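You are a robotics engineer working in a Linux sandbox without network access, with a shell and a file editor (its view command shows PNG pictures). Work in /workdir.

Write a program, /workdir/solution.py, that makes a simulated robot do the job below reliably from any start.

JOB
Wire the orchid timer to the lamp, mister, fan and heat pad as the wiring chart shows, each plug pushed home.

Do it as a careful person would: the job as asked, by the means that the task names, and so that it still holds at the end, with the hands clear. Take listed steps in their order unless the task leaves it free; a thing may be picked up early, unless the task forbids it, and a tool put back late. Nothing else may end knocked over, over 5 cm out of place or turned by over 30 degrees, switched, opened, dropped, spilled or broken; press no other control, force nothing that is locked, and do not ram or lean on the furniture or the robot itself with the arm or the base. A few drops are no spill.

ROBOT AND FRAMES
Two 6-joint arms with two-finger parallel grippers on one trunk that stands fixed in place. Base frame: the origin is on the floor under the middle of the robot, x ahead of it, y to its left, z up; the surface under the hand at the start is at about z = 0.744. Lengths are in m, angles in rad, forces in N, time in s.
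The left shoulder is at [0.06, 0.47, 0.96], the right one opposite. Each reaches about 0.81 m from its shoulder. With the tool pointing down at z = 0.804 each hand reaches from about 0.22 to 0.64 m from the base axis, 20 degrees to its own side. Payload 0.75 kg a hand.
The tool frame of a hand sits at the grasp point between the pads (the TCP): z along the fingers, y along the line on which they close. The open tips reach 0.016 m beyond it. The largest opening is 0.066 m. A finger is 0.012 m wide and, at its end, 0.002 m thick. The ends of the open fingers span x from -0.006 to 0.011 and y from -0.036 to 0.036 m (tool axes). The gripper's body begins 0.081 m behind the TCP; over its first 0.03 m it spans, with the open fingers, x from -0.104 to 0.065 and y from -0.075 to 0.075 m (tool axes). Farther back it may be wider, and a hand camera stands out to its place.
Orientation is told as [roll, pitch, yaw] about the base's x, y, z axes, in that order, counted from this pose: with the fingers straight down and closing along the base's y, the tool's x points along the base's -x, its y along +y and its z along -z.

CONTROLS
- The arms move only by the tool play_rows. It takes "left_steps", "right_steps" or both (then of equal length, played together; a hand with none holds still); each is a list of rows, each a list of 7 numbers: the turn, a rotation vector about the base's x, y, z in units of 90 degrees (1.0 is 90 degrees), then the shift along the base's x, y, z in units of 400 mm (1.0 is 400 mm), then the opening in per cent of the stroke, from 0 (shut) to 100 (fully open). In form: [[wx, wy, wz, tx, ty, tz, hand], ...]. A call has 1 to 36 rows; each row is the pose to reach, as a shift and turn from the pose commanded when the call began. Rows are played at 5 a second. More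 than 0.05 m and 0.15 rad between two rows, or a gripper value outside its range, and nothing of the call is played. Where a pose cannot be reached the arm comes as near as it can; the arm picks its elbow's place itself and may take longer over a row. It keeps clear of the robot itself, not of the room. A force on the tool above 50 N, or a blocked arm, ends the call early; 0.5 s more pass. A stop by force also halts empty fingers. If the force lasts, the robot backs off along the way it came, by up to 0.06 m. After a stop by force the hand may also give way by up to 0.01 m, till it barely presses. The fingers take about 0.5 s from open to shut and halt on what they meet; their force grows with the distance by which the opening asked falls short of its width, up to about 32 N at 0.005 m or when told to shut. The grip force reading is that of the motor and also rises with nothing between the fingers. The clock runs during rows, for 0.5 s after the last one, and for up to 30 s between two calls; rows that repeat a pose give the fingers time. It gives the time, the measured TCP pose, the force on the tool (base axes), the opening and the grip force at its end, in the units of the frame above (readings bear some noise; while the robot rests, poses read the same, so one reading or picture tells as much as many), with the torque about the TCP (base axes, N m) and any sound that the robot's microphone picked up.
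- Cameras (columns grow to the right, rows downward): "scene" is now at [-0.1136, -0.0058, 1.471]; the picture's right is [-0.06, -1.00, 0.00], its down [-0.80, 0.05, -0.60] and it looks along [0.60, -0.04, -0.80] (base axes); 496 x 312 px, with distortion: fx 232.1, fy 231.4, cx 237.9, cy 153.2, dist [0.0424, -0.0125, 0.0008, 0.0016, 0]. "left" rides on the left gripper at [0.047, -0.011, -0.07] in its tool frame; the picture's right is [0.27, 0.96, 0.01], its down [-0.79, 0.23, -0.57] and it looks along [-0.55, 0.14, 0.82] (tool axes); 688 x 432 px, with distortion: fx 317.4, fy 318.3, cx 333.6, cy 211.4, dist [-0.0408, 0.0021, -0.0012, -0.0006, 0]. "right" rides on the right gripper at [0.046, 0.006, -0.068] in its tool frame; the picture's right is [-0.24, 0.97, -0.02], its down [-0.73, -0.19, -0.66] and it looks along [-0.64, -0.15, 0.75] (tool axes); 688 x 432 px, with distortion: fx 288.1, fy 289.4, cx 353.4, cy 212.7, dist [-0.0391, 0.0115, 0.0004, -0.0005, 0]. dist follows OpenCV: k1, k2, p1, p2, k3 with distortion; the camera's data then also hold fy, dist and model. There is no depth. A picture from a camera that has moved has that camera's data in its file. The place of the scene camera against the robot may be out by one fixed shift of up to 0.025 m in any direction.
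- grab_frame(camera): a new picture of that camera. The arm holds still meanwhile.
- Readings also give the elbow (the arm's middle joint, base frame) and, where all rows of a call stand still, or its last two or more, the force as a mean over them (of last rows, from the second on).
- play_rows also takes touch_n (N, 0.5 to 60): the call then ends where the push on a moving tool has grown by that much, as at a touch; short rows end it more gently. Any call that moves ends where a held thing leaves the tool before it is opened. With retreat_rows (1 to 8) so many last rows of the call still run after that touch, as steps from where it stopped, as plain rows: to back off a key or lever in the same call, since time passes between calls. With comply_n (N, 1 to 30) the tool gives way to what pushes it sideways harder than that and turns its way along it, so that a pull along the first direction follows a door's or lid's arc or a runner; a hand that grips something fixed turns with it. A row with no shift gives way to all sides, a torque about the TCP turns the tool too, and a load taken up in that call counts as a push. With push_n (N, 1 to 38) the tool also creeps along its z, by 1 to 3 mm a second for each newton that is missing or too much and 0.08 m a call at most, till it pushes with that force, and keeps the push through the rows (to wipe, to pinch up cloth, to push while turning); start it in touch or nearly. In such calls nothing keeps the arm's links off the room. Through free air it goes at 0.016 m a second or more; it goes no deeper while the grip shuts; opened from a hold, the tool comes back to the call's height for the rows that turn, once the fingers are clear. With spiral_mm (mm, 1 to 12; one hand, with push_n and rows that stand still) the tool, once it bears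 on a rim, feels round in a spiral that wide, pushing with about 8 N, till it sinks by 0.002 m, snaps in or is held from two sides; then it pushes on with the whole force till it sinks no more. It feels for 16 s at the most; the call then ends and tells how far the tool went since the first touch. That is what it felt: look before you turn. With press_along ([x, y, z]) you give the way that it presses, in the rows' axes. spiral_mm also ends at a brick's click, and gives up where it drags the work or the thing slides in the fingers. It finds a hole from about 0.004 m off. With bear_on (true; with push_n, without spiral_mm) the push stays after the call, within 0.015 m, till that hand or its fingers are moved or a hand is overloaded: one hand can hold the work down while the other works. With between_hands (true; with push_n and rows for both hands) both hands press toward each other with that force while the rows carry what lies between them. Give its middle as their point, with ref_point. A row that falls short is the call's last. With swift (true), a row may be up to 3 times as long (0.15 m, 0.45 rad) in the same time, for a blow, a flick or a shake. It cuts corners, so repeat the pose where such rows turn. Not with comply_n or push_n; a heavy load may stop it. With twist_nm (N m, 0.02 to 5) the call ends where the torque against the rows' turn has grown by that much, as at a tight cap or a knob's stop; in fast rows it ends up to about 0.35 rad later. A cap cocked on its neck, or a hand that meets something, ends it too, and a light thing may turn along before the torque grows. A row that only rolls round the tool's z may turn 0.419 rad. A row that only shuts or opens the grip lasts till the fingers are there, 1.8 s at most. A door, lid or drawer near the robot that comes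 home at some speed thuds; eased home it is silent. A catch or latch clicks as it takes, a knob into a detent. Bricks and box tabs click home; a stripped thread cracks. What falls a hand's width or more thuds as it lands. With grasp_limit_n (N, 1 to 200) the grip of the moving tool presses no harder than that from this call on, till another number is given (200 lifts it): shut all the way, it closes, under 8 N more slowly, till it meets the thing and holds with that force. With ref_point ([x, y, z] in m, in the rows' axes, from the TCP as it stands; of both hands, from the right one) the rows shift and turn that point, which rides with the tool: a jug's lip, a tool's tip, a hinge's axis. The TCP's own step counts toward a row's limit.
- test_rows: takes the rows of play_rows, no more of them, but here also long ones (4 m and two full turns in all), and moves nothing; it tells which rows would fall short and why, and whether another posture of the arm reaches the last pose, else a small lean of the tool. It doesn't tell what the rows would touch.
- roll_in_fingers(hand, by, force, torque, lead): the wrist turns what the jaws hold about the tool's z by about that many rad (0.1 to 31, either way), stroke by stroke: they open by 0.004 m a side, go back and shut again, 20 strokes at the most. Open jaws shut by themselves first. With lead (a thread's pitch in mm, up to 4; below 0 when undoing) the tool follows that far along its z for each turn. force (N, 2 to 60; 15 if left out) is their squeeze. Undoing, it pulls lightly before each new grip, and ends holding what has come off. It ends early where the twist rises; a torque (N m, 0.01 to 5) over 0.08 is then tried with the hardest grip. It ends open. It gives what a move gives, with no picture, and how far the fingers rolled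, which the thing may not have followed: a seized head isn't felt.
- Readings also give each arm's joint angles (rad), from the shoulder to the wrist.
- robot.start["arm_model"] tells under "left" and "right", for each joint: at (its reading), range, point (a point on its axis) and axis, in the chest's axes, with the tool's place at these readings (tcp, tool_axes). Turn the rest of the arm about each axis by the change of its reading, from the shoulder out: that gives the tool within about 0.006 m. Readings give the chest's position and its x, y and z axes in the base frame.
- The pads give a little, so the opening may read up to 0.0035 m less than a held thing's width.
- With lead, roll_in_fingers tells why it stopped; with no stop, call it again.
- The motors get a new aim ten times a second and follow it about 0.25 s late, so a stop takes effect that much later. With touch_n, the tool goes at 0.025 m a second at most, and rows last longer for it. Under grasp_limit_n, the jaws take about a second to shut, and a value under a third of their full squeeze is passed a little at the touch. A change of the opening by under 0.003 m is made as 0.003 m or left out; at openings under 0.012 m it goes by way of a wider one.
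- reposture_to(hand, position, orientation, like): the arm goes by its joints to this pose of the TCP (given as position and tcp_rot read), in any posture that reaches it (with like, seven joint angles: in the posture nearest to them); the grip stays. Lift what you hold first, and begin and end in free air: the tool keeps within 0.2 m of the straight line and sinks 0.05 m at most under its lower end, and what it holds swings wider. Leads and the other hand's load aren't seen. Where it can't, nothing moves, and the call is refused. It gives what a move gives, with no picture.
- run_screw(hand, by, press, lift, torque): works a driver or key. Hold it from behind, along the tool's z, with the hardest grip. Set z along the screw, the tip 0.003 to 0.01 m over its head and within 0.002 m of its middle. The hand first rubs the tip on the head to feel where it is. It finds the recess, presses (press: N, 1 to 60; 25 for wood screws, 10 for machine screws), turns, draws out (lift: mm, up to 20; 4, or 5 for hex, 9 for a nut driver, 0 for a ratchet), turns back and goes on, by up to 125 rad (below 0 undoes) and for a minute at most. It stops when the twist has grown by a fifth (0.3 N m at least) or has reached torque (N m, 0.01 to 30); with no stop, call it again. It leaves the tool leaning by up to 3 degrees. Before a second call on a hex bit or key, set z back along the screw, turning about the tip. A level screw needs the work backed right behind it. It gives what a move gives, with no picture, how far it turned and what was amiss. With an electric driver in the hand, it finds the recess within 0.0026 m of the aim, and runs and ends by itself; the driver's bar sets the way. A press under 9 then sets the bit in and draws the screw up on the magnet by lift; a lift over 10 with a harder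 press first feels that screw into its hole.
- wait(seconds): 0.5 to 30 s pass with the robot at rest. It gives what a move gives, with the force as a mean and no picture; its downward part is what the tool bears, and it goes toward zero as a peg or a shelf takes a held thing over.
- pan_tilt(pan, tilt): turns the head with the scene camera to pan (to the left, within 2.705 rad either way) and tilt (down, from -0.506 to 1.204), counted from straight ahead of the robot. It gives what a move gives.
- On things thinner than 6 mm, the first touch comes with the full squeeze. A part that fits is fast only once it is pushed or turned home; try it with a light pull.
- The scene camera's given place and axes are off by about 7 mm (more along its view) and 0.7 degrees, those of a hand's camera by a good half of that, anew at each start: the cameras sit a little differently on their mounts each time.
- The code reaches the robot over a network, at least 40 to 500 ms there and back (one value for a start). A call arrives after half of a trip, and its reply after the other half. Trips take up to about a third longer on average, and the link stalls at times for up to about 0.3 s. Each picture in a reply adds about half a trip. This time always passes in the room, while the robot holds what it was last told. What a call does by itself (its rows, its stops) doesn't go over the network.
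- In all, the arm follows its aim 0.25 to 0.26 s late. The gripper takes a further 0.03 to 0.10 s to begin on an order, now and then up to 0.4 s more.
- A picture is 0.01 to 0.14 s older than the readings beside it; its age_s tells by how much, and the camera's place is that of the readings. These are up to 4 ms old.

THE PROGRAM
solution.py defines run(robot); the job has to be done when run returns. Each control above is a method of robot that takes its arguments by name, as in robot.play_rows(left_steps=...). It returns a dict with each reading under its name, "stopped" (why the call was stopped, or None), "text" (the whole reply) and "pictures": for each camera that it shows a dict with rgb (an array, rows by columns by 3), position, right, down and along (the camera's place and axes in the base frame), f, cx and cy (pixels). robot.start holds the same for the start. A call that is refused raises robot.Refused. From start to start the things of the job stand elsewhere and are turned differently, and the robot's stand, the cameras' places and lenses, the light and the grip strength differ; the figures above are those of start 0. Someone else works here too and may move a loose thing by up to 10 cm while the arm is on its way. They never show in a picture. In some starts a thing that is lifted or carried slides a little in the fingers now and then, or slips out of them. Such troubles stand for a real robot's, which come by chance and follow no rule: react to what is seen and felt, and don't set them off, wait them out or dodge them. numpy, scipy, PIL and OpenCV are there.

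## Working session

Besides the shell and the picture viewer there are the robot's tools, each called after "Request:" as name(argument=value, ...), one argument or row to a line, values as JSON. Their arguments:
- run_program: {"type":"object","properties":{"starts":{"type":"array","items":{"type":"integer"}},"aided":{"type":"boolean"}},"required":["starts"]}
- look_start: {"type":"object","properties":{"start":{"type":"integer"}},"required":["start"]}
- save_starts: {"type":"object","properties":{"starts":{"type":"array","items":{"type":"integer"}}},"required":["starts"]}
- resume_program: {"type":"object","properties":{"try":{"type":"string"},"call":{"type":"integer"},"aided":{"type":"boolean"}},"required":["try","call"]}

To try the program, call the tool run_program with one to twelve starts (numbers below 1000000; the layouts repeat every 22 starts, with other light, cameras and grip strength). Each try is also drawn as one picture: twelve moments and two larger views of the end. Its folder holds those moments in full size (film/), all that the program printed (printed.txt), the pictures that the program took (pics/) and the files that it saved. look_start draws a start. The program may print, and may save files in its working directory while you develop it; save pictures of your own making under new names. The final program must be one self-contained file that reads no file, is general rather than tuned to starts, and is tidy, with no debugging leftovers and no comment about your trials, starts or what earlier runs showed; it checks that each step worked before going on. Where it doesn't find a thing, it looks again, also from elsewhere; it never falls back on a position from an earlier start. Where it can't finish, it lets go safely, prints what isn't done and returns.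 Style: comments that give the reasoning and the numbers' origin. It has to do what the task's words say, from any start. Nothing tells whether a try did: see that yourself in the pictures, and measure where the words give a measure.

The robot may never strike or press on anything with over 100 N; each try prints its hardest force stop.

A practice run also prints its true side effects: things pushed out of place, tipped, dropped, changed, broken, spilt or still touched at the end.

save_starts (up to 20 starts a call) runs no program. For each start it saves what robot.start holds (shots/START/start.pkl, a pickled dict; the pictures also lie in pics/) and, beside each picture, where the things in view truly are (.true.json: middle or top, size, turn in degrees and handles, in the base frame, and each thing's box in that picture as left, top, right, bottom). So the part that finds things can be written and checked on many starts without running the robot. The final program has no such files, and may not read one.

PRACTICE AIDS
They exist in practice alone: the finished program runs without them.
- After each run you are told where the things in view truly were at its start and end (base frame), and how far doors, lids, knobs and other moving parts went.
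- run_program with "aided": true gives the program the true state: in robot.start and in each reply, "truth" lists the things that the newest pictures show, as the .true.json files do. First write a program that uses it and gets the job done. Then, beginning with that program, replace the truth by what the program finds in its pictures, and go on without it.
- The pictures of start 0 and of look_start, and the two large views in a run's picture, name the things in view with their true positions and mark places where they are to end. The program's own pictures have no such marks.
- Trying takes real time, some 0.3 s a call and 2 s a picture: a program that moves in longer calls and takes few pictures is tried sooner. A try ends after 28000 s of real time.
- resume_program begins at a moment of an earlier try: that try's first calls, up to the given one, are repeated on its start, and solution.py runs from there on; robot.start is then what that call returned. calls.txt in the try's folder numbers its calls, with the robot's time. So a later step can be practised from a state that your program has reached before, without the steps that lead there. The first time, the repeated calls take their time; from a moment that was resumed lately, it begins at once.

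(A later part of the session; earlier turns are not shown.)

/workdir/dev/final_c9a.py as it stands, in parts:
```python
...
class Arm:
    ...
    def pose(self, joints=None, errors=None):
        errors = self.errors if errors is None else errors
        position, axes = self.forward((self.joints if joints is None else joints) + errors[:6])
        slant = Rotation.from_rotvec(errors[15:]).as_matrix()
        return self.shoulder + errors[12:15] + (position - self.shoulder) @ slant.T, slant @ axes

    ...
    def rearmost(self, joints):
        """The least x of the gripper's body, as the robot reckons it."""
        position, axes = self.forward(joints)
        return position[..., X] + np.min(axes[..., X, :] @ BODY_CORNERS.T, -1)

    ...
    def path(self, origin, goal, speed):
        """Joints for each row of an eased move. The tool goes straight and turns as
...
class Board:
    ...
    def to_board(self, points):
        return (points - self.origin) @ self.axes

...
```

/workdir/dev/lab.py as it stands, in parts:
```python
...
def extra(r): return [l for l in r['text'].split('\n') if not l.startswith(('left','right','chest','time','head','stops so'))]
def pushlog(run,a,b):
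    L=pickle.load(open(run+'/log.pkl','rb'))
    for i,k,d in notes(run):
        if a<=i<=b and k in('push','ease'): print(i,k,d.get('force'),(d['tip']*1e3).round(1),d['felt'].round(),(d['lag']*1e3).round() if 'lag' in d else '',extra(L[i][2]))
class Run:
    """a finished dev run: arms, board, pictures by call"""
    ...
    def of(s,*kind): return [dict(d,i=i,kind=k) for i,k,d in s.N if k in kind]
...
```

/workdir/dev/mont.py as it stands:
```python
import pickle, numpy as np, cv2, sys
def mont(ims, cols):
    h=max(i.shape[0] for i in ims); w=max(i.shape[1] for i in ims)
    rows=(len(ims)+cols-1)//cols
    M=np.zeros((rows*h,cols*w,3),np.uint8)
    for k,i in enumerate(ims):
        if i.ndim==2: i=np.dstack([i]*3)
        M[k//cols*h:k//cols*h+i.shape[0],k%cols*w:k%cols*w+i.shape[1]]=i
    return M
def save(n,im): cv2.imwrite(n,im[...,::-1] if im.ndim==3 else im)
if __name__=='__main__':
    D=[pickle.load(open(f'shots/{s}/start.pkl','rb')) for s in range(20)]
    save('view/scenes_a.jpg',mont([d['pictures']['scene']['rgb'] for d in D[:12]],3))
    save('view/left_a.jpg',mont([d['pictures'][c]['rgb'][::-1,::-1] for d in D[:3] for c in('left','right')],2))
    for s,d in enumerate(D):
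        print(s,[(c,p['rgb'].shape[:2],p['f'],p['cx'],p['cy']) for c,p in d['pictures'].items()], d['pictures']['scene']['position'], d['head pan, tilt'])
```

Request:
run_program(
  starts=[2222,11512,88037,219,682155,1703],
)

```text
start 2222: the program ran to its end; ended at 890 s after 478 calls; force stops 0; side effects: none; picture: runs/040_start2222/film.png
truly, at the start (base frame, m): black lead middle [0.333, 0.166, 0.747]; barrel plug middle [0.45, 0.222, 0.751], turned 131.0 degrees; barrel plug middle [0.429, 0.158, 0.751], turned 133.0 degrees; black lead middle [0.359, 0.049, 0.747]; barrel plug middle [0.477, 0.04, 0.751], turned 38.0 degrees; barrel plug middle [0.415, -0.078, 0.751], turned 21.0 degrees; black lead middle [0.344, -0.232, 0.747]; barrel plug middle [0.466, -0.181, 0.751], turned 98.0 degrees; barrel plug middle [0.445, -0.315, 0.751], turned 57.0 degrees; black lead middle [0.258, -0.412, 0.747]; barrel plug middle [0.282, -0.286, 0.751], turned 138.0 degrees; barrel plug middle [0.407, -0.399, 0.751], turned 100.0 degrees; perch middle [0.488, 0.286, 0.763], turned -70.0 degrees; perch middle [0.469, 0.337, 0.763], turned -70.0 degrees; perch block middle [0.473, 0.368, 0.754], turned -70.0 degrees; perch middle [0.45, 0.388, 0.763], turned -70.0 degrees
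truly, at the end (base frame, m): black lead middle [0.431, 0.048, 0.763]; barrel plug middle [0.532, 0.186, 0.779], turned 85.0 degrees; barrel plug middle [0.498, -0.112, 0.779], turned 83.0 degrees; black lead middle [0.4, -0.022, 0.758]; barrel plug middle [0.516, 0.052, 0.779], turned 84.0 degrees; barrel plug middle [0.502, -0.074, 0.779], turned 83.0 degrees; black lead middle [0.37, -0.239, 0.759]; barrel plug middle [0.488, -0.189, 0.779], turned 83.0 degrees; barrel plug middle [0.475, -0.315, 0.779], turned 83.0 degrees; black lead middle [0.392, -0.291, 0.766]; barrel plug middle [0.493, -0.151, 0.778], turned 84.0 degrees; barrel plug middle [0.462, -0.45, 0.779], turned 83.0 degrees; perch middle [0.432, 0.44, 0.763], turned -70.0 degrees; perch middle [0.45, 0.388, 0.763], turned -70.0 degrees; perch middle [0.469, 0.337, 0.763], turned -70.0 degrees; perch block middle [0.473, 0.368, 0.754], turned -70.0 degrees
60 r 5; 98 r 6; 136 r 7; Looking again: a plug sat too badly in the fingers to reach its port.
165 r 7; 206 r 4; 258 r 2; 307 l 1; 347 l shift; 375 r 3; 419 l 0; All eight plugs are home, as the chart shows.

start 11512: the program ran to its end; ended at 847 s after 484 calls; force stops 0; side effects: none; picture: runs/040_start11512/film.png
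truly, at the start (base frame, m): black lead middle [0.347, 0.095, 0.749]; barrel plug middle [0.447, 0.09, 0.753], turned 63.0 degrees; barrel plug middle [0.47, 0.056, 0.753], turned 89.0 degrees; black lead middle [0.36, -0.024, 0.749]; barrel plug middle [0.494, -0.011, 0.753], turned 69.0 degrees; barrel plug middle [0.445, -0.083, 0.753], turned 95.0 degrees; black lead middle [0.296, -0.136, 0.749]; barrel plug middle [0.414, -0.152, 0.753], turned 46.0 degrees; barrel plug middle [0.352, -0.267, 0.753], turned 46.0 degrees; black lead middle [0.302, -0.403, 0.749]; barrel plug middle [0.382, -0.303, 0.753], turned 128.0 degrees; barrel plug middle [0.43, -0.406, 0.753], turned 103.0 degrees
truly, at the end (base frame, m): black lead middle [0.477, 0.021, 0.768]; barrel plug middle [0.599, 0.144, 0.781], turned 76.0 degrees; barrel plug middle [0.521, -0.146, 0.782], turned 74.0 degrees; black lead middle [0.436, -0.026, 0.761]; barrel plug middle [0.563, 0.014, 0.781], turned 76.0 degrees; barrel plug middle [0.53, -0.11, 0.781], turned 75.0 degrees; black lead middle [0.392, -0.307, 0.767]; barrel plug middle [0.512, -0.183, 0.781], turned 76.0 degrees; barrel plug middle [0.437, -0.474, 0.781], turned 74.0 degrees; black lead middle [0.376, -0.255, 0.762]; barrel plug middle [0.502, -0.22, 0.781], turned 76.0 degrees; barrel plug middle [0.469, -0.344, 0.781], turned 76.0 degrees; perch middle [0.488, 0.328, 0.766], turned -114.0 degrees; perch middle [0.51, 0.379, 0.766], turned -114.0 degrees; perch middle [0.532, 0.43, 0.766], turned -114.0 degrees; perch block middle [0.534, 0.398, 0.757], turned -114.0 degrees
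62 r 6; 111 r 5; 158 r 7; 206 r 4; 254 r 2; 299 l shift; 330 l 1; 379 l 0; 422 r 3; All eight plugs are home, as the chart shows.

start 88037: the program ran to its end; ended at 869 s after 445 calls; force stops 0; side effects: none; picture: runs/040_start88037/film.png
truly, at the start (base frame, m): black lead middle [0.338, 0.258, 0.747]; barrel plug middle [0.47, 0.276, 0.751], turned 93.0 degrees; barrel plug middle [0.406, 0.141, 0.751], turned 43.0 degrees; black lead middle [0.372, 0.133, 0.746]; barrel plug middle [0.484, 0.191, 0.751], turned 94.0 degrees; barrel plug middle [0.489, 0.111, 0.751], turned 94.0 degrees; black lead middle [0.337, -0.081, 0.746]; barrel plug middle [0.392, 0.015, 0.751], turned 141.0 degrees; barrel plug middle [0.486, -0.102, 0.751], turned 85.0 degrees; black lead middle [0.297, -0.236, 0.746]; barrel plug middle [0.409, -0.261, 0.751], turned 49.0 degrees; barrel plug middle [0.395, -0.298, 0.751], turned 86.0 degrees; perch middle [0.363, 0.4, 0.762], turned -112.0 degrees; perch middle [0.383, 0.45, 0.762], turned -112.0 degrees; perch block middle [0.406, 0.47, 0.754], turned -112.0 degrees; perch middle [0.403, 0.5, 0.762], turned -112.0 degrees
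truly, at the end (base frame, m): black lead middle [0.448, 0.177, 0.764]; barrel plug middle [0.537, 0.326, 0.779], turned 89.0 degrees; barrel plug middle [0.531, 0.025, 0.778], turned 89.0 degrees; black lead middle [0.42, 0.119, 0.758]; barrel plug middle [0.533, 0.191, 0.779], turned 89.0 degrees; barrel plug middle [0.531, 0.065, 0.779], turned 89.0 degrees; black lead middle [0.417, -0.102, 0.758]; barrel plug middle [0.529, -0.053, 0.779], turned 89.0 degrees; barrel plug middle [0.526, -0.179, 0.779], turned 88.0 degrees; black lead middle [0.44, -0.161, 0.766]; barrel plug middle [0.529, -0.013, 0.779], turned 88.0 degrees; barrel plug middle [0.524, -0.313, 0.779], turned 88.0 degrees; perch middle [0.363, 0.4, 0.762], turned -112.0 degrees; perch middle [0.383, 0.45, 0.762], turned -112.0 degrees; perch middle [0.403, 0.5, 0.762], turned -112.0 degrees; perch block middle [0.406, 0.47, 0.754], turned -112.0 degrees
59 l 2; 104 l 1; 150 r 6; 193 r 5; 240 r 7; 288 r 4; 336 l 0; 382 l 3; All eight plugs are home, as the chart shows.

start 219: the program ran to its end; ended at 1444 s after 702 calls; force stops 1, the hardest at 50 N; side effects: none; picture: runs/040_start219/film.png
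truly, at the start (base frame, m): black lead middle [0.262, 0.227, 0.738]; barrel plug middle [0.386, 0.187, 0.743], turned 67.0 degrees; barrel plug middle [0.288, 0.1, 0.743], turned 11.0 degrees; black lead middle [0.311, 0.075, 0.74]; barrel plug middle [0.419, 0.159, 0.743], turned 101.0 degrees; barrel plug middle [0.424, -0.028, 0.743], turned 70.0 degrees; black lead middle [0.416, -0.01, 0.738]; barrel plug middle [0.512, 0.034, 0.743], turned 44.0 degrees; barrel plug middle [0.528, -0.097, 0.743], turned 45.0 degrees; black lead middle [0.418, -0.379, 0.738]; barrel plug middle [0.411, -0.238, 0.743], turned 163.0 degrees; barrel plug middle [0.522, -0.315, 0.743], turned 158.0 degrees; perch middle [0.34, 0.496, 0.754], turned -71.0 degrees; perch middle [0.323, 0.545, 0.754], turned -71.0 degrees; ant moat middle [0.433, 0.543, 0.744], turned 107.0 degrees
truly, at the end (base frame, m): black lead middle [0.41, 0.199, 0.752]; barrel plug middle [0.476, 0.36, 0.772], turned 99.0 degrees; barrel plug middle [0.51, 0.063, 0.771], turned 95.0 degrees; black lead middle [0.413, 0.219, 0.754]; barrel plug middle [0.491, 0.226, 0.771], turned 97.0 degrees; barrel plug middle [0.505, 0.102, 0.771], turned 96.0 degrees; black lead middle [0.417, -0.105, 0.751]; barrel plug middle [0.519, -0.016, 0.771], turned 96.0 degrees; barrel plug middle [0.534, -0.141, 0.771], turned 96.0 degrees; black lead middle [0.447, -0.138, 0.758]; barrel plug middle [0.515, 0.023, 0.772], turned 97.0 degrees; barrel plug middle [0.55, -0.275, 0.771], turned 96.0 degrees; perch middle [0.34, 0.496, 0.754], turned -71.0 degrees; perch middle [0.323, 0.545, 0.754], turned -71.0 degrees; perch middle [0.305, 0.594, 0.754], turned -71.0 degrees; perch block middle [0.327, 0.574, 0.745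], turned -71.0 degrees
57 r drag; 86 l 2; 135 l 1; 183 l drag; 212 r 5; 255 r 6; 299 r 7; 341 r 4; 387 l 0; Looking again: the left hand did not get where it was sent.
427 l 3; Looking again: a plug did not snap home.
516 l 3; 564 l shift; 598 l drag; 628 l 0; All eight plugs are home, as the chart shows.

start 682155: the program ran to its end; ended at 1036 s after 537 calls; force stops 0; side effects: none; picture: runs/040_start682155/film.png
truly, at the start (base frame, m): black lead middle [0.308, 0.165, 0.74]; barrel plug middle [0.379, 0.254, 0.742], turned 124.0 degrees; barrel plug middle [0.436, 0.185, 0.742], turned 99.0 degrees; black lead middle [0.36, 0.115, 0.741]; barrel plug middle [0.448, 0.222, 0.742], turned 124.0 degrees; barrel plug middle [0.483, 0.092, 0.742], turned 105.0 degrees; black lead middle [0.315, -0.095, 0.738]; barrel plug middle [0.396, -0.022, 0.742], turned 124.0 degrees; barrel plug middle [0.437, -0.06, 0.742], turned 119.0 degrees; black lead middle [0.409, -0.133, 0.741]; barrel plug middle [0.53, -0.2, 0.742], turned 51.0 degrees; barrel plug middle [0.449, -0.225, 0.742], turned 56.0 degrees; perch middle [0.377, 0.424, 0.754], turned -71.0 degrees; perch middle [0.36, 0.474, 0.754], turned -71.0 degrees
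truly, at the end (base frame, m): black lead middle [0.418, 0.171, 0.757]; barrel plug middle [0.482, 0.334, 0.769], turned 99.0 degrees; barrel plug middle [0.518, 0.034, 0.769], turned 100.0 degrees; black lead middle [0.393, 0.125, 0.749]; barrel plug middle [0.496, 0.2, 0.769], turned 98.0 degrees; barrel plug middle [0.513, 0.072, 0.769], turned 97.0 degrees; black lead middle [0.425, -0.116, 0.751]; barrel plug middle [0.528, -0.038, 0.769], turned 97.0 degrees; barrel plug middle [0.544, -0.167, 0.769], turned 98.0 degrees; black lead middle [0.461, -0.162, 0.75]; barrel plug middle [0.523, -0.002, 0.769], turned 99.0 degrees; barrel plug middle [0.565, -0.3, 0.769], turned 97.0 degrees; perch middle [0.36, 0.474, 0.754], turned -71.0 degrees; perch middle [0.343, 0.524, 0.754], turned -71.0 degrees; perch middle [0.377, 0.424, 0.754], turned -71.0 degrees; perch middle [0.326, 0.574, 0.754], turned -71.0 degrees
56 r 4; 96 r 7; 132 l 2; 171 l shift; 196 l 1; 236 l 0; 279 l drag; 301 l drag; 323 l drag; 350 l 3; 404 r drag; 433 r 6; 479 r 5; All eight plugs are home, as the chart shows.

start 1703: the program ran to its end; ended at 890 s after 530 calls; force stops 0; side effects: none; picture: runs/040_start1703/film.png
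truly, at the start (base frame, m): black lead middle [0.258, 0.297, 0.741]; barrel plug middle [0.336, 0.311, 0.741], turned 77.0 degrees; barrel plug middle [0.386, 0.34, 0.743], turned 97.0 degrees; black lead middle [0.254, 0.088, 0.737]; barrel plug middle [0.357, 0.081, 0.741], turned 43.0 degrees; barrel plug middle [0.35, -0.014, 0.741], turned 59.0 degrees; black lead middle [0.304, -0.102, 0.737]; barrel plug middle [0.404, -0.03, 0.741], turned 107.0 degrees; barrel plug middle [0.427, -0.106, 0.741], turned 107.0 degrees; black lead middle [0.41, -0.357, 0.737]; barrel plug middle [0.38, -0.249, 0.741], turned -168.0 degrees; barrel plug middle [0.429, -0.236, 0.741], turned -158.0 degrees; perch middle [0.3, 0.477, 0.753], turned -82.0 degrees; wiring chart middle [0.722, 0.071, 0.861], turned -82.0 degrees; ant moat middle [0.45, 0.5, 0.743], turned 91.0 degrees; perch middle [0.292, 0.53, 0.753], turned -82.0 degrees
truly, at the end (base frame, m): black lead middle [0.341, 0.184, 0.756]; barrel plug middle [0.403, 0.347, 0.769], turned 99.0 degrees; barrel plug middle [0.446, 0.049, 0.768], turned 100.0 degrees; black lead middle [0.32, 0.133, 0.749]; barrel plug middle [0.422, 0.214, 0.769], turned 98.0 degrees; barrel plug middle [0.441, 0.088, 0.769], turned 99.0 degrees; black lead middle [0.356, -0.106, 0.749]; barrel plug middle [0.458, -0.027, 0.769], turned 98.0 degrees; barrel plug middle [0.476, -0.152, 0.769], turned 98.0 degrees; black lead middle [0.39, -0.147, 0.756]; barrel plug middle [0.453, 0.012, 0.769], turned 98.0 degrees; barrel plug middle [0.497, -0.285, 0.769], turned 98.0 degrees; perch middle [0.3, 0.477, 0.753], turned -82.0 degrees; perch middle [0.292, 0.53, 0.753], turned -82.0 degrees; perch middle [0.285, 0.583, 0.753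], turned -82.0 degrees; perch block middle [0.302, 0.559, 0.744], turned -82.0 degrees
61 l 1; 110 l 2; 161 l drag; 192 r 6; 239 r 5; 289 r 7; 337 r 4; 384 l 0; 426 l drag; 458 l 3; All eight plugs are home, as the chart shows.
```

```bash
cd /workdir && cat dev/q10.py dev/q8.py dev/m1.py dev/u2.py; python3 - <<'EOF'
exec(open('dev/lab.py').read())
r=Run('040s219')
for d in r.of('survey','step','trouble','hold','check','pinch','front','home'):
    if d['i']>330:
        k=d['kind']
        if k=='survey': print(d['i'],k,[(p[2],p[3],round(p[4]),round(p[6],1)) for p in d['plugs']])
        elif k=='step': print(d['i'],k,d['arm'],d['port'],d['direct'],d['plug'],d['spot'],round(d['cost'],1))
        elif k in('hold',): print(d['i'],k,d['centre'],d['width'])
        elif k=='check': print(d['i'],k,d['centre'],d['share'])
        else: print({a:b for a,b in d.items() if a not in('axes',)})
EOF
```

```text
exec(open('dev/lab.py').read())
# as-run surveys with the step that followed
ims=[]; R={}
for arg in sys.argv[1:]:
    run,ii=arg.split(':'); r=Run(run)
    for i in map(int,ii.split(',')):
        d=[d for d in r.of('survey') if d['i']<=i][-1]; i=d['i']; S=Survey.__new__(Survey); S.board=b=r.b; S.V=[(r.A[n],r.pic(c)) for n,c in d['views']]
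        k=.0012; im=ortho(S,k,(.02,-.27),(.42,-.42)); px=lambda P:((np.array([.42,.02])-b.to_board(P)[...,1::-1])/k).round().astype(np.int32)
        col=iter([(255,0,0),(0,200,0),(0,100,255),(255,0,255)]+[(0,255,255)]*9)
        for j,p in enumerate(d['plugs']):
            if p[3]<j: continue
            c=next(col); cv2.polylines(im,[px(p[5])],False,c)
            for e in(p,d['plugs'][p[3]]): cv2.polylines(im,[px(Plug(*e[:2]).to_base([[-.013,.008,0],[.013,.008,0],[.023,0,0],[.013,-.008,0],[-.013,-.008,0]]))],True,c)
        st=[s for s in r.of('step') if i<=s['i']<i+8]
        for s in st: cv2.arrowedLine(im,tuple(map(int,px(s['grasp']))),tuple(map(int,px(b.to_base(b.ports[s['port']]) if s['direct'] else s['spot'][0]))),(255,255,255))
        cv2.putText(im,'%s %d'%(run,i),(3,230),0,.5,(0,0,255)); ims.append(im)
save('view/a.png',mont(ims,2))
exec(open('dev/lab.py').read())
# run:first-last : all close pictures of the steps
ims=[]
for arg in sys.argv[1:]:
    run,rg=arg.split(':'); r=Run(run); lo,hi=map(int,rg.split('-')); done=set()
    for d in r.of('fit','check','in','pinch','home')[::-1]:
        if not lo<=d['i']<=hi: continue
        for c in (d.get('calls') or [d['call']])[::-1]:
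            if c in done: continue
            done.add(c); p=r.pic(c); a=p.arm; marks=[]; ctr=a.point(np.array([0,0,.01]),p.joints)
            if 'centre' in d:
                pose=Pose(d['centre'],d['axes'])
                if d['kind']=='check': pose=pose.in_base(*a.pose(p.joints))
                marks=[(p.project(pose.point(plug_outline(p,pose,r.b.scale)[0])),(0,255,0))]; ctr=pose.centre
            if d['kind']=='home': ctr=r.b.to_base(r.b.ports[d['port']]-[.013,0,0])
            ims.append((run,c,crop(p,p.project(ctr),59,59,2,marks,1.5,'%s %d %s %.2f'%(run[3:],c,d['kind'],d.get('share',0)))))
save('view/a.png',mont([x[2] for x in sorted(ims,key=lambda x:x[:2])],6))
exec(open('dev/lab.py').read())
# moves of run:lo-hi
for arg in sys.argv[1:]:
    run,rg=arg.split(':'); r=Run(run); lo,hi=map(int,rg.split('-')); M={m[-1]:m for m in r.M}
    for i in range(lo,hi+1):
        n,k,x=r.L[i]
        if n=='grab_frame' or isinstance(x,str): continue
        a=r.A[k.get('hand') or list(k)[0].split('_')[0]]; a.take(x); p,R=a.pose()
        print(i,n[:4],a.name[0],len(k.get(a.name+'_steps',[])),'at',(r.b.to_board(p)*1e3).round(),'q',a.joints.round(2),'F',np.round(a.force),'w %.1f'%(a.width*1e3),('miss %.0f'%(1e3*length(p-a.pose(M[i][2])[0])) if i in M else ''),(x['stopped'] or '')[:70],*[d['kind'] for d in r.of('step','pinch','hold','front','push','ease','trouble') if d['i']==i],*[e for e in extra(x) if 'heard' in e])
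exec(open('dev/lab.py').read())
for run in sys.argv[1:]:
    r,out=pushes(run,0); t=[]
    for c in out:
        P=[p for p in c['push'] if p['force']>=0]
        if not P: continue
        ok=any('snap' in r.L[p['i']][2]['text'] for p in P+c['ease']); a=r.A[c['arm']]
        t.append('%s%d %2.0f/%2.0f%s'%(c['arm'][0],c['port'],P[-1]['force'],max(length(p['felt']) for p in P),'' if ok else '!'))
    print(run,'x %.2f'%r.b.origin[0],' | '.join(t))
338 survey [(1, 1, 30, 0.0), (2, 0, 30, 0.0), (5, 3, 30, 0.0), (6, 2, 30, 0.0), (7, 5, 58, 0.0), (None, 4, 58, np.float64(0.0)), (None, 7, 45, np.float64(0.2)), (None, 6, 45, np.float64(0.7))]
341 step right 4 True (array([ 0.4061, -0.2167,  0.7396]), np.float64(1.1262149114254885), None) (array([ 0.4061, -0.2167,  0.7396]), np.float64(1.1262149114254885)) 4.6
350 hold [ 0.0027 -0.0004  0.0136] 0.0126
{'arm': 'right', 'port': 4, 'tilt': np.float64(0.570896073147994), 'lean': np.float64(-0.17453292519943295), 'i': 353, 'kind': 'front'}
354 check [ 0.0023 -0.0002  0.0145] 0.88
385 survey [(1, 1, 30, 0.0), (2, 0, 30, 0.0), (4, 3, 30, 0.0), (7, 2, 30, 0.0), (5, 5, 30, 0.0), (6, 4, 30, 0.0), (None, 7, 45, np.float64(0.2)), (None, 6, 45, np.float64(1.3))]
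387 step left 0 True (array([0.391 , 0.1869, 0.7335]), np.float64(-0.4148979643522841), None) (array([0.391 , 0.1869, 0.7335]), np.float64(-0.4148979643522841)) 3.6
398 hold [0.0046 0.0023 0.0176] 0.0126
{'text': 'the left hand did not get where it was sent', 'i': 407, 'kind': 'trouble'}
424 survey [(1, 1, 30, 0.0), (2, 0, 30, 0.0), (4, 3, 30, 0.0), (7, 2, 30, 0.0), (5, 5, 30, 0.0), (6, 4, 30, 0.0), (None, 7, 61, np.float64(0.0)), (None, 6, 61, np.float64(0.1))]
427 step left 3 True (array([0.3386, 0.1341, 0.7345]), np.float64(-1.004167259419889), None) (array([0.3386, 0.1341, 0.7345]), np.float64(-1.004167259419889)) 2.2
440 hold [0.003  0.0057 0.0141] 0.013
{'arm': 'left', 'port': 3, 'tilt': np.float64(0.2640899462059651), 'lean': np.float64(0.08726646259971647), 'i': 445, 'kind': 'front'}
446 check [0.003  0.001  0.0123] 0.7882804
{'text': 'a plug did not snap home', 'i': 482, 'kind': 'trouble'}
{'arm': 'left', 'port': 1, 'call': 502, 'gap': np.float64(8.893978636251139e-05), 'share': np.float32(0.8), 'centre': array([0.4893, 0.2257, 0.7719]), 'i': 502, 'kind': 'home'}
{'arm': 'left', 'port': 2, 'call': 504, 'gap': np.float64(0.0013431033854452092), 'share': np.float32(0.7654321), 'centre': array([0.5021, 0.101 , 0.772 ]), 'i': 504, 'kind': 'home'}
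{'arm': 'left', 'port': 4, 'call': 506, 'gap': np.float64(-0.001624232927998913), 'share': np.float32(0.7631579), 'centre': array([0.514 , 0.0215, 0.7717]), 'i': 506, 'kind': 'home'}
{'arm': 'right', 'port': 5, 'call': 509, 'gap': np.float64(-0.0002983783289960136), 'share': np.float32(0.9811321), 'centre': array([ 0.5171, -0.018 ,  0.7717]), 'i': 509, 'kind': 'home'}
{'arm': 'right', 'port': 6, 'call': 511, 'gap': np.float64(0.0002883755870369174), 'share': np.float32(0.9883721), 'centre': array([ 0.5305, -0.1422,  0.7715]), 'i': 511, 'kind': 'home'}
{'arm': 'right', 'port': 7, 'call': 513, 'gap': np.float64(-0.0004793881516718941), 'share': np.float32(0.9848485), 'centre': array([ 0.5468, -0.2766,  0.7714]), 'i': 513, 'kind': 'home'}
513 survey [(1, 1, 30, 0.0), (2, 0, 30, 0.0), (4, 3, 30, 0.0), (7, 2, 30, 0.0), (5, 5, 30, 0.0), (6, 4, 30, 0.0), (None, 7, 35, np.float64(0.0)), (None, 6, 35, np.float64(0.4))]
516 step left 3 True (array([0.3369, 0.1408, 0.7367]), np.float64(-0.9327545871162657), None) (array([0.3369, 0.1408, 0.7367]), np.float64(-0.9327545871162657)) 3.0
522 hold [-0.0005  0.005   0.0151] 0.0126
{'arm': 'left', 'port': 3, 'tilt': np.float64(0.3430723237237397), 'lean': np.float64(0.08726646259971647), 'i': 529, 'kind': 'front'}
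530 check [-0.0006  0.0008  0.0141] 0.82758623
561 survey [(1, 1, 30, 0.0), (2, 0, 30, 0.0), (4, 3, 30, 0.0), (7, 2, 30, 0.0), (5, 5, 30, 0.0), (6, 4, 30, 0.0), (3, 7, 49, 0.0), (None, 6, 49, np.float64(0.1))]
564 step left 0 None (array([0.4103, 0.1928, 0.7413]), np.float64(0.9768841361601794), None) (array([0.371 , 0.1464, 0.743 ]), np.float64(0.11201742084280752)) 8.5
575 hold [0.0005 0.0008 0.0146] 0.0128
595 survey [(1, 1, 30, 0.0), (2, 0, 30, 0.0), (4, 3, 30, 0.0), (7, 2, 30, 0.0), (5, 5, 30, 0.0), (6, 4, 30, 0.0), (3, 7, 61, 0.0), (None, 6, 61, np.float64(0.2))]
598 step left 0 None (array([0.405 , 0.1832, 0.7413]), np.float64(1.091318895129), None) (array([0.3507, 0.0975, 0.743 ]), np.float64(0.872022874458309)) 11.4
{'arm': 'left', 'width': 0.0042, 'call': 605, 'i': 605, 'kind': 'pinch'}
625 survey [(1, 1, 30, 0.0), (2, 0, 30, 0.0), (4, 3, 30, 0.0), (7, 2, 30, 0.0), (5, 5, 30, 0.0), (6, 4, 30, 0.0), (3, 7, 60, 0.0), (None, 6, 60, np.float64(0.0))]
628 step left 0 True (array([0.3728, 0.1389, 0.7345]), np.float64(1.0685231844005085), None) (array([0.3728, 0.1389, 0.7345]), np.float64(1.0685231844005085)) 1.4
642 hold [ 0.0001 -0.0006  0.0165] 0.0126
{'arm': 'left', 'port': 0, 'tilt': np.float64(0.3113797903443166), 'lean': np.float64(0.5235987755982988), 'i': 648, 'kind': 'front'}
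649 check [0.0001 0.0006 0.0162] 0.9628953
{'arm': 'left', 'port': 0, 'call': 685, 'gap': np.float64(0.0009417920014983549), 'share': np.float32(0.6933333), 'centre': array([0.4739, 0.3592, 0.7716]), 'i': 685, 'kind': 'home'}
{'arm': 'left', 'port': 1, 'call': 688, 'gap': np.float64(0.00026408254702288864), 'share': np.float32(0.8333333), 'centre': array([0.4892, 0.225 , 0.7715]), 'i': 688, 'kind': 'home'}
{'arm': 'left', 'port': 2, 'call': 690, 'gap': np.float64(0.0013556088895797305), 'share': np.float32(0.74157304), 'centre': array([0.5021, 0.1002, 0.7717]), 'i': 690, 'kind': 'home'}
{'arm': 'left', 'port': 3, 'call': 692, 'gap': np.float64(0.0019999135844215063), 'share': np.float32(0.66233766), 'centre': array([0.5059, 0.0609, 0.7718]), 'i': 692, 'kind': 'home'}
{'arm': 'left', 'port': 4, 'call': 694, 'gap': np.float64(-0.000521025742574948), 'share': np.float32(0.7279272), 'centre': array([0.5129, 0.0214, 0.7717]), 'i': 694, 'kind': 'home'}
{'arm': 'right', 'port': 5, 'call': 697, 'gap': np.float64(-0.00036465612956118517), 'share': np.float32(0.98717946), 'centre': array([ 0.5172, -0.0179,  0.7713]), 'i': 697, 'kind': 'home'}
{'arm': 'right', 'port': 6, 'call': 699, 'gap': np.float64(-0.0004840045597731993), 'share': np.float32(0.9811321), 'centre': array([ 0.5313, -0.1426,  0.7716]), 'i': 699, 'kind': 'home'}
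{'arm': 'right', 'port': 7, 'call': 701, 'gap': np.float64(0.0007773376724863186), 'share': np.float32(0.95454544), 'centre': array([ 0.5455, -0.2758,  0.7714]), 'i': 701, 'kind': 'home'}
701 survey [(0, 1, 30, 0.0), (3, 0, 30, 0.0), (1, 3, 30, 0.0), (2, 2, 30, 0.0), (4, 5, 30, 0.0), (7, 4, 30, 0.0), (5, 7, 30, 0.0), (6, 6, 30, 0.0)]
```

```bash
cd /workdir && python3 dev/q10.py 040s219:57,86,135,183,385,424,513,561,625,701 && python3 dev/m1.py 040s219:398-407 040s219:440-482 | cut -c1-170
```

```text
398 play l 3 at [-118.  157.  -17.] q [ 0.76  0.53  2.   -0.38  0.32  0.72] F [-7.  6. 25.] w 12.6   hold
399 play l 6 at [-128.  158.   32.] q [ 0.78  0.38  2.03 -0.29  0.43  0.63] F [ 6. -5. -6.] w 12.6 miss 4 
400 play l 8 at [-160.  240.   50.] q [ 0.65  0.13  2.39 -0.09  0.24  0.63] F [ 30. -19.  -8.] w 12.6 miss 31 
401 play l 11 at [-60. 299.  42.] q [0.26 0.28 2.16 0.44 0.4  0.02] F [ -1. -14.   1.] w 12.6 miss 26 
402 play l 8 at [-40. 304.  17.] q [ 0.23  0.39  2.11  0.51  0.37 -0.09] F [ -3. -11.   3.] w 12.6 miss 22 
403 play l 9 at [-127.  233.   18.] q [0.58 0.31 2.22 0.08 0.31 0.38] F [ 7. -3. -4.] w 12.6 miss 3 
404 play l 8 at [-121.  158.   19.] q [ 0.77  0.43  2.   -0.28  0.43  0.63] F [-5.  5.  2.] w 12.6 miss 4 
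405 play l 7 at [-118.  160.  -17.] q [ 0.76  0.53  2.   -0.36  0.34  0.71] F [-17.  14.  29.] w 12.6 miss 5 
406 play l 3 at [-117.  162.  -17.] q [ 0.75  0.53  2.   -0.35  0.34  0.69] F [-0.  1.  3.] w 20.4  
407 play l 9 at [-123.  163.   73.] q [ 0.76  0.29  2.   -0.21  0.57  0.54] F [-0. -0. -6.] w 20.6 miss 2  trouble
440 play l 3 at [-181.  110.  -17.] q [ 0.88  0.55  1.93  0.04  0.45 -0.12] F [-6.  4. 13.] w 13.0   hold
441 play l 5 at [-182.  117.   31.] q [ 0.88  0.41  1.95  0.03  0.57 -0.11] F [ 5. -5. -4.] w 12.8 miss 3 
442 play l 15 at [-53.  22.  36.] q [ 0.84  0.83  1.15 -0.2   0.95  1.08] F [-8. 10.  1.] w 12.8 miss 3 
443 play l 5 at [-36.  22.   9.] q [ 0.81  0.91  1.09 -0.19  0.93  1.05] F [-8.  8.  4.] w 12.8 miss 5 
444 play l 2 at [-39.  20.  10.] q [ 0.82  0.91  1.08 -0.19  0.93  1.04] F [ 6. -6. -6.] w 12.8 miss 5 
445 play l 2 at [-35.  22.  13.] q [ 0.81  0.9   1.09 -0.19  0.93  1.05] F [ 10. -11.  -5.] w 12.8 miss 2  front
447 play l 4 at [-28.  19.  14.] q [ 0.84  0.9   1.12 -0.32  0.86  1.16] F [ 11. -12.  -5.] w 12.8 miss 2 
448 play l 2 at [-27.  21.  12.] q [ 0.83  0.9   1.13 -0.32  0.85  1.16] F [ 10. -12.  -4.] w 12.8 miss 1 
449 play l 2 at [-26.  20.   8.] q [ 0.83  0.91  1.11 -0.32  0.87  1.15] F [-8.  9.  2.] w 12.8   push
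450 play l 2 at [-21.  19.  14.] q [ 0.82  0.91  1.1  -0.32  0.86  1.15] F [ 0. -1. -6.] w 12.8   push
451 play l 2 at [-19.  21.   8.] q [ 0.82  0.93  1.09 -0.31  0.87  1.13] F [-14.   8.   5.] w 12.8   push
452 play l 2 at [-17.  21.   8.] q [ 0.82  0.93  1.08 -0.31  0.87  1.14] F [  6. -15. -10.] w 12.8   push
453 play l 2 at [-17.  21.   8.] q [ 0.82  0.93  1.08 -0.31  0.87  1.14] F [-16.  13.   3.] w 12.8   push
454 play l 2 at [-17.  21.   8.] q [ 0.82  0.93  1.08 -0.31  0.87  1.12] F [  4. -13.  -6.] w 12.6   push
455 play l 2 at [-17.  21.   9.] q [ 0.81  0.93  1.08 -0.3   0.87  1.12] F [-13.   7. -22.] w 12.6   push
456 play l 2 at [-15.  20.   8.] q [ 0.81  0.93  1.06 -0.3   0.88  1.13] F [-23.  12.   5.] w 12.6   push
457 play l 2 at [-15.  20.   8.] q [ 0.81  0.93  1.06 -0.3   0.88  1.12] F [ -1. -14.  -6.] w 12.6   push
458 play l 2 at [-15.  20.   8.] q [ 0.81  0.94  1.06 -0.31  0.88  1.13] F [-13.   1. -13.] w 12.6   push
459 play l 2 at [-15.  20.   8.] q [ 0.81  0.93  1.06 -0.31  0.88  1.13] F [ -6. -13.  -3.] w 12.6   push
460 play l 2 at [-15.  20.   8.] q [ 0.81  0.93  1.06 -0.3   0.88  1.12] F [ -3. -12.  -6.] w 12.6   push
461 play l 2 at [-15.  21.   8.] q [ 0.81  0.94  1.06 -0.31  0.89  1.12] F [-34.  17.   6.] w 12.6   push
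462 play l 2 at [-15.  20.   8.] q [ 0.81  0.94  1.06 -0.3   0.89  1.13] F [-8. -6. -3.] w 12.6   push
463 play l 2 at [-15.  20.   8.] q [ 0.81  0.94  1.06 -0.31  0.88  1.13] F [-22.  14.  -7.] w 12.6   push
464 play l 2 at [-15.  20.   8.] q [ 0.81  0.94  1.06 -0.31  0.88  1.13] F [-29.  14.  -4.] w 12.6   push
465 play l 2 at [-15.  20.   8.] q [ 0.81  0.94  1.06 -0.31  0.88  1.13] F [-10.  -4.  -2.] w 12.6   push
466 play l 2 at [-15.  20.   8.] q [ 0.81  0.94  1.05 -0.3   0.89  1.13] F [-41.  25.   2.] w 12.6   push
467 play l 2 at [-14.  20.   8.] q [ 0.81  0.94  1.05 -0.3   0.89  1.13] F [-9. -4. -2.] w 12.6   push
468 play l 2 at [-14.  20.   8.] q [ 0.81  0.94  1.06 -0.31  0.88  1.13] F [-18.   6.  -2.] w 12.6   push
469 play l 2 at [-14.  20.   8.] q [ 0.81  0.94  1.06 -0.31  0.89  1.13] F [ 4. -6.  4.] w 12.6  stopped in row 2 (left hand): the force on the tool passed its limit a pu
471 play l 5 at [-14.  20.   8.] q [ 0.81  0.94  1.06 -0.31  0.88  1.13] F [ 5. -6.  4.] w 12.6   ease
472 play l 2 at [-15.  20.   8.] q [ 0.81  0.93  1.08 -0.32  0.87  1.14] F [ 18. -13.  -5.] w 12.6   push
473 play l 2 at [-15.  21.   9.] q [ 0.81  0.92  1.09 -0.31  0.86  1.12] F [ 24. -15. -14.] w 12.6   push
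474 play l 2 at [-16.  20.   9.] q [ 0.81  0.93  1.08 -0.31  0.87  1.12] F [ 3. 11.  1.] w 12.6   push
475 play l 2 at [-16.  20.   9.] q [ 0.81  0.93  1.08 -0.31  0.87  1.12] F [ 27. -18.  -9.] w 12.6   push
476 play l 2 at [-59.  -6.   6.] q [ 0.9   0.92  1.1  -0.3   0.88  1.14] F [ 7. -9. -5.] w 12.6   push
477 play l 5 at [-60.  20.   9.] q [ 0.88  0.84  1.25 -0.35  0.81  1.24] F [ 8. -9. -6.] w 12.6 miss 3 
478 repo r 0 at [-332. -449.  297.] q [ 0.15 -0.55  2.05  0.    1.65  0.15] F [ 0. -1. -1.] w 65.9  
479 play l 15 at [-178.  115.   22.] q [ 0.87  0.44  1.93  0.04  0.55 -0.12] F [ 4. -5. -5.] w 12.6 miss 3 
480 play l 6 at [-178.  117.  -18.] q [ 0.87  0.54  1.93  0.03  0.46 -0.12] F [-9. 11. 22.] w 12.6 miss 3 
481 play l 3 at [-178.  117.  -17.] q [ 0.87  0.54  1.94  0.04  0.46 -0.12] F [-0.  1.  0.] w 20.6  
482 play l 8 at [-178.  124.   70.] q [ 0.86  0.32  1.93  0.02  0.69 -0.11] F [ 0.  0. -6.] w 20.6 miss 4  trouble
```

View /workdir/view/a.png

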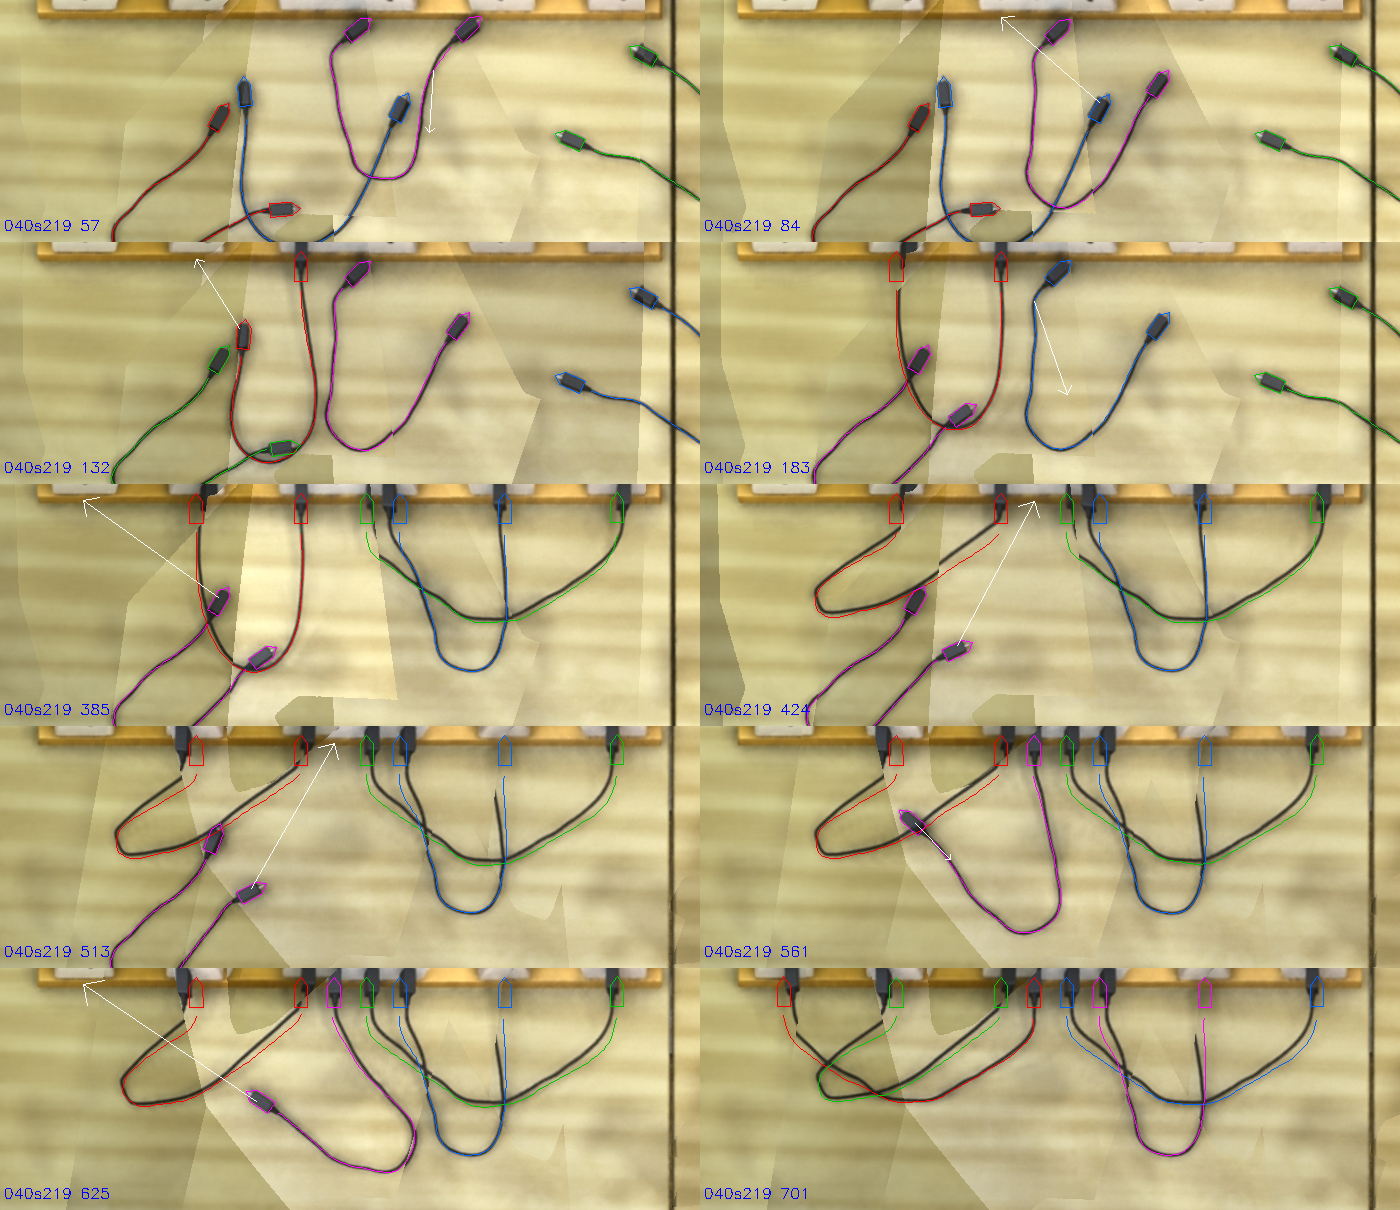

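```bash
cd /workdir && python3 - <<'EOF'
exec(open('dev/lab.py').read())
r=Run('040s219'); a=r.A['left']
M={m[-1]:m for m in r.M}
for i in (400,401,402):
    m=M[i]; print(i,'from',m[1].round(2),'goal',m[2].round(2),'aim',m[4].round(2),'got',m[5].round(2),(r.b.to_board(a.pose(m[2])[0])*1e3).round(),'rear',a.rearmost(m[2]).round(3),a.rearmost(m[5]).round(3)); print(extra(r.L[i][2]))
print(a.path(M[400][1],M[400][2],.12).round(2))
print([d for d in r.of('detour') if 395<d['i']<405])
pushlog(r.run,449,476); pushlog(r.run,530,560)
EOF
python3 dev/q8.py 040s219:425-482 040s219:514-540
```

```text
400 from [ 0.78  0.38  2.03 -0.29  0.43  0.63] goal [ 0.66  0.14  2.42 -0.08  0.29  0.61] aim [ 0.66  0.12  2.42 -0.07  0.28  0.61] got [ 0.65  0.13  2.39 -0.09  0.24  0.63] [-183.  254.   34.] rear 0.217 0.235
[]
401 from [ 0.65  0.13  2.39 -0.09  0.24  0.63] goal [ 0.2   0.28  2.17  0.44  0.41 -0.03] aim [ 0.19  0.28  2.16  0.44  0.41 -0.03] got [0.26 0.28 2.16 0.44 0.4  0.02] [-53. 325.  42.] rear 0.336 0.335
[]
402 from [0.26 0.28 2.16 0.44 0.4  0.02] goal [ 0.18  0.38  2.11  0.49  0.37 -0.1 ] aim [ 0.17  0.39  2.1   0.5   0.36 -0.11] got [ 0.23  0.39  2.11  0.51  0.37 -0.09] [-35. 325.  17.] rear 0.354 0.353
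[]
[[ 0.78  0.38  2.03 -0.29  0.43  0.63]
 [ 0.77  0.37  2.05 -0.28  0.42  0.64]
 [ 0.76  0.34  2.11 -0.25  0.4   0.64]
 [ 0.74  0.29  2.19 -0.21  0.37  0.64]
 [ 0.72  0.24  2.27 -0.17  0.34  0.63]
 [ 0.69  0.19  2.35 -0.12  0.31  0.63]
 [ 0.67  0.16  2.4  -0.09  0.29  0.62]
 [ 0.66  0.14  2.42 -0.08  0.29  0.61]]
[{'room': np.float64(0.0038934809057692733), 'direct': np.float64(-0.0031497632335927804), 'enough': np.float64(0.001991716356606563), 'i': 399, 'kind': 'detour'}, {'room': np.float64(-0.007260799528274884), 'direct': np.float64(-0.011874902984550923), 'enough': np.float64(-0.007322097963231069), 'i': 402, 'kind': 'detour'}]
449 push 0.0 [-0.7  0.3 -3.7] [-7. 10.  2.] [ -2. -10. -12.   0.  -0.  -7.] []
450 push 1.0 [ 4.5 -0.8  2.8] [ 0. -1. -6.] [ -4. -44. -16.   0.  -4.  -6.] []
451 push 5.0 [ 6.5  0.6 -4.4] [-13.  10.   5.] [-33.  -1. -24.  -6.  12.  -3.] []
452 push 5.0 [ 7.6  0.8 -4. ] [  5. -15. -10.] [-44. -53. -23. -13.   4.  -6.] []
453 push 5.0 [ 7.8  0.8 -4. ] [-15.  15.   3.] [-26.  -8. -37.  -8.   2. -15.] []
454 push 6.5 [ 8.   0.7 -4. ] [  3. -13.  -6.] [-56. -48. -12. -16.  -9.  -2.] []
455 push 8.0 [ 8.   0.9 -3.4] [-12.   9. -22.] [-53. -51. -33. -23.  -0.  11.] []
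456 push 9.5 [ 9.6  0.6 -3.9] [-22.  15.   5.] [-58. -12. -20. -30. -11.   2.] []
457 push 9.5 [ 9.9  0.6 -3.8] [ -3. -14.  -6.] [-78. -57.   1. -32. -20.  -3.] []
458 push 11.0 [ 9.7  0.7 -3.6] [-13.   2. -13.] [-66. -53. -35. -30. -17.  -3.] []
459 push 12.5 [10.1  0.6 -3.9] [ -7. -12.  -3.] [-90. -50.  -5. -34. -21.  -9.] []
460 push 14.0 [10.   0.5 -3.8] [ -5. -12.  -6.] [-78. -59. -13. -36. -23. -11.] []
461 push 15.5 [10.3  0.7 -4.1] [-32.  21.   6.] [-94. -14. -32. -38. -20.  -6.] []
462 push 17.0 [10.3  0.6 -4. ] [-8. -5. -3.] [-74. -64.  -9. -38. -42.  -6.] []
463 push 18.5 [10.1  0.5 -3.9] [-20.  16.  -7.] [-50. -63. -37. -34. -37. -26.] []
464 push 20.0 [10.3  0.5 -3.8] [-27.  18.  -4.] [-73. -41. -44. -35. -40. -23.] []
465 push 21.5 [10.6  0.3 -4. ] [-10.  -3.  -2.] [-54. -70. -28. -32. -45. -29.] []
466 push 23.0 [10.4  0.4 -4. ] [-38.  29.   2.] [-84. -24. -50. -38. -34. -20.] []
467 push 23.0 [10.9  0.2 -4. ] [-10.  -3.  -2.] [-54. -69. -22. -39. -58. -23.] []
468 push 23.0 [10.9  0.2 -3.9] [-17.   8.  -2.] [-47. -71. -34. -34. -51. -29.] []
469 push 23.0 [10.6  0.4 -3.6] [ 4. -6.  4.] [  1. -21.  -8.  -3.  -2.  -1.] ['stopped in row 2 (left hand): the force on the tool passed its limit at 50 N (the readings are from after the stop); the commanded pose is now the measured one']
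471 ease None [10.6  0.4 -3.6] [ 4. -7.  4.]  []
472 push -5.0 [10.1  0.3 -3.3] [ 17. -15.  -5.] [ 38. -43.   6.   6.  -1.  -3.] []
473 push -6.5 [ 9.8  0.4 -3.2] [ 23. -18. -14.] [ 42. -48.   1.  11.  23.   5.] []
474 push -8.0 [ 9.6  0.1 -3.3] [ 4. 11.  1.] [ 72.  -5. -19.  13.  14.  16.] []
475 push -9.5 [ 9.5  0.3 -3.2] [ 25. -21.  -9.] [ 61. -45.  15.   6.  13.  19.] []
476 push -11.0 [-34.3 -27.6  -5.9] [  6. -10.  -5.] [ -0. -41. -11.  -2.   6.   3.] []
534 push 0.0 [-0.9 -0.4  0.2] [-7. 11.  2.] [ -1.  -3. -23.  -5.   8.   3.] []
535 push 1.0 [4.4 2.4 0.9] [-7. 11.  2.] [ -1.  -2. -24.  -1.   8.  -3.] []
536 push 5.0 [ 5.2  2.7 -3. ] [-13.   9.   3.] [-36.  -3. -23.  -5.   3.   2.] []
537 push 6.5 [ 5.6  2.3 -2.9] [  7. -20. -11.] [-54. -51. -11. -15.  -6.   5.] []
538 push 8.0 [ 6.2  1.1 -2.3] [-17.  12.  -1.] [-44.  -6. -45. -17.  10.   1.] []
539 push 9.5 [ 8.2  0.8 -3.6] [-15.   7.  -2.] [-75. -14. -21. -21.   0.   2.] []
540 push 9.5 [ 8.9  0.6 -3.5] [-18.  12.  -5.] [-63. -18. -32. -20.  -2.   3.] []
541 push 11.0 [10.4  0.6 -3.5] [-19.  11.   2.] [-68.  -9. -36. -26.  -5.   0.] []
542 push 11.0 [10.6  0.7 -3.1] [ -9.  -3. -17.] [-76. -56. -27. -26.  -9.   5.] []
543 push 12.5 [13.6  0.6 -3.3] [-20.  11.  -4.] [-71. -24. -33. -31.  -5.   1.] ['heard: snap']
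544 ease None [13.7  0.5 -3.1] [-0.  1. -2.]  []
```

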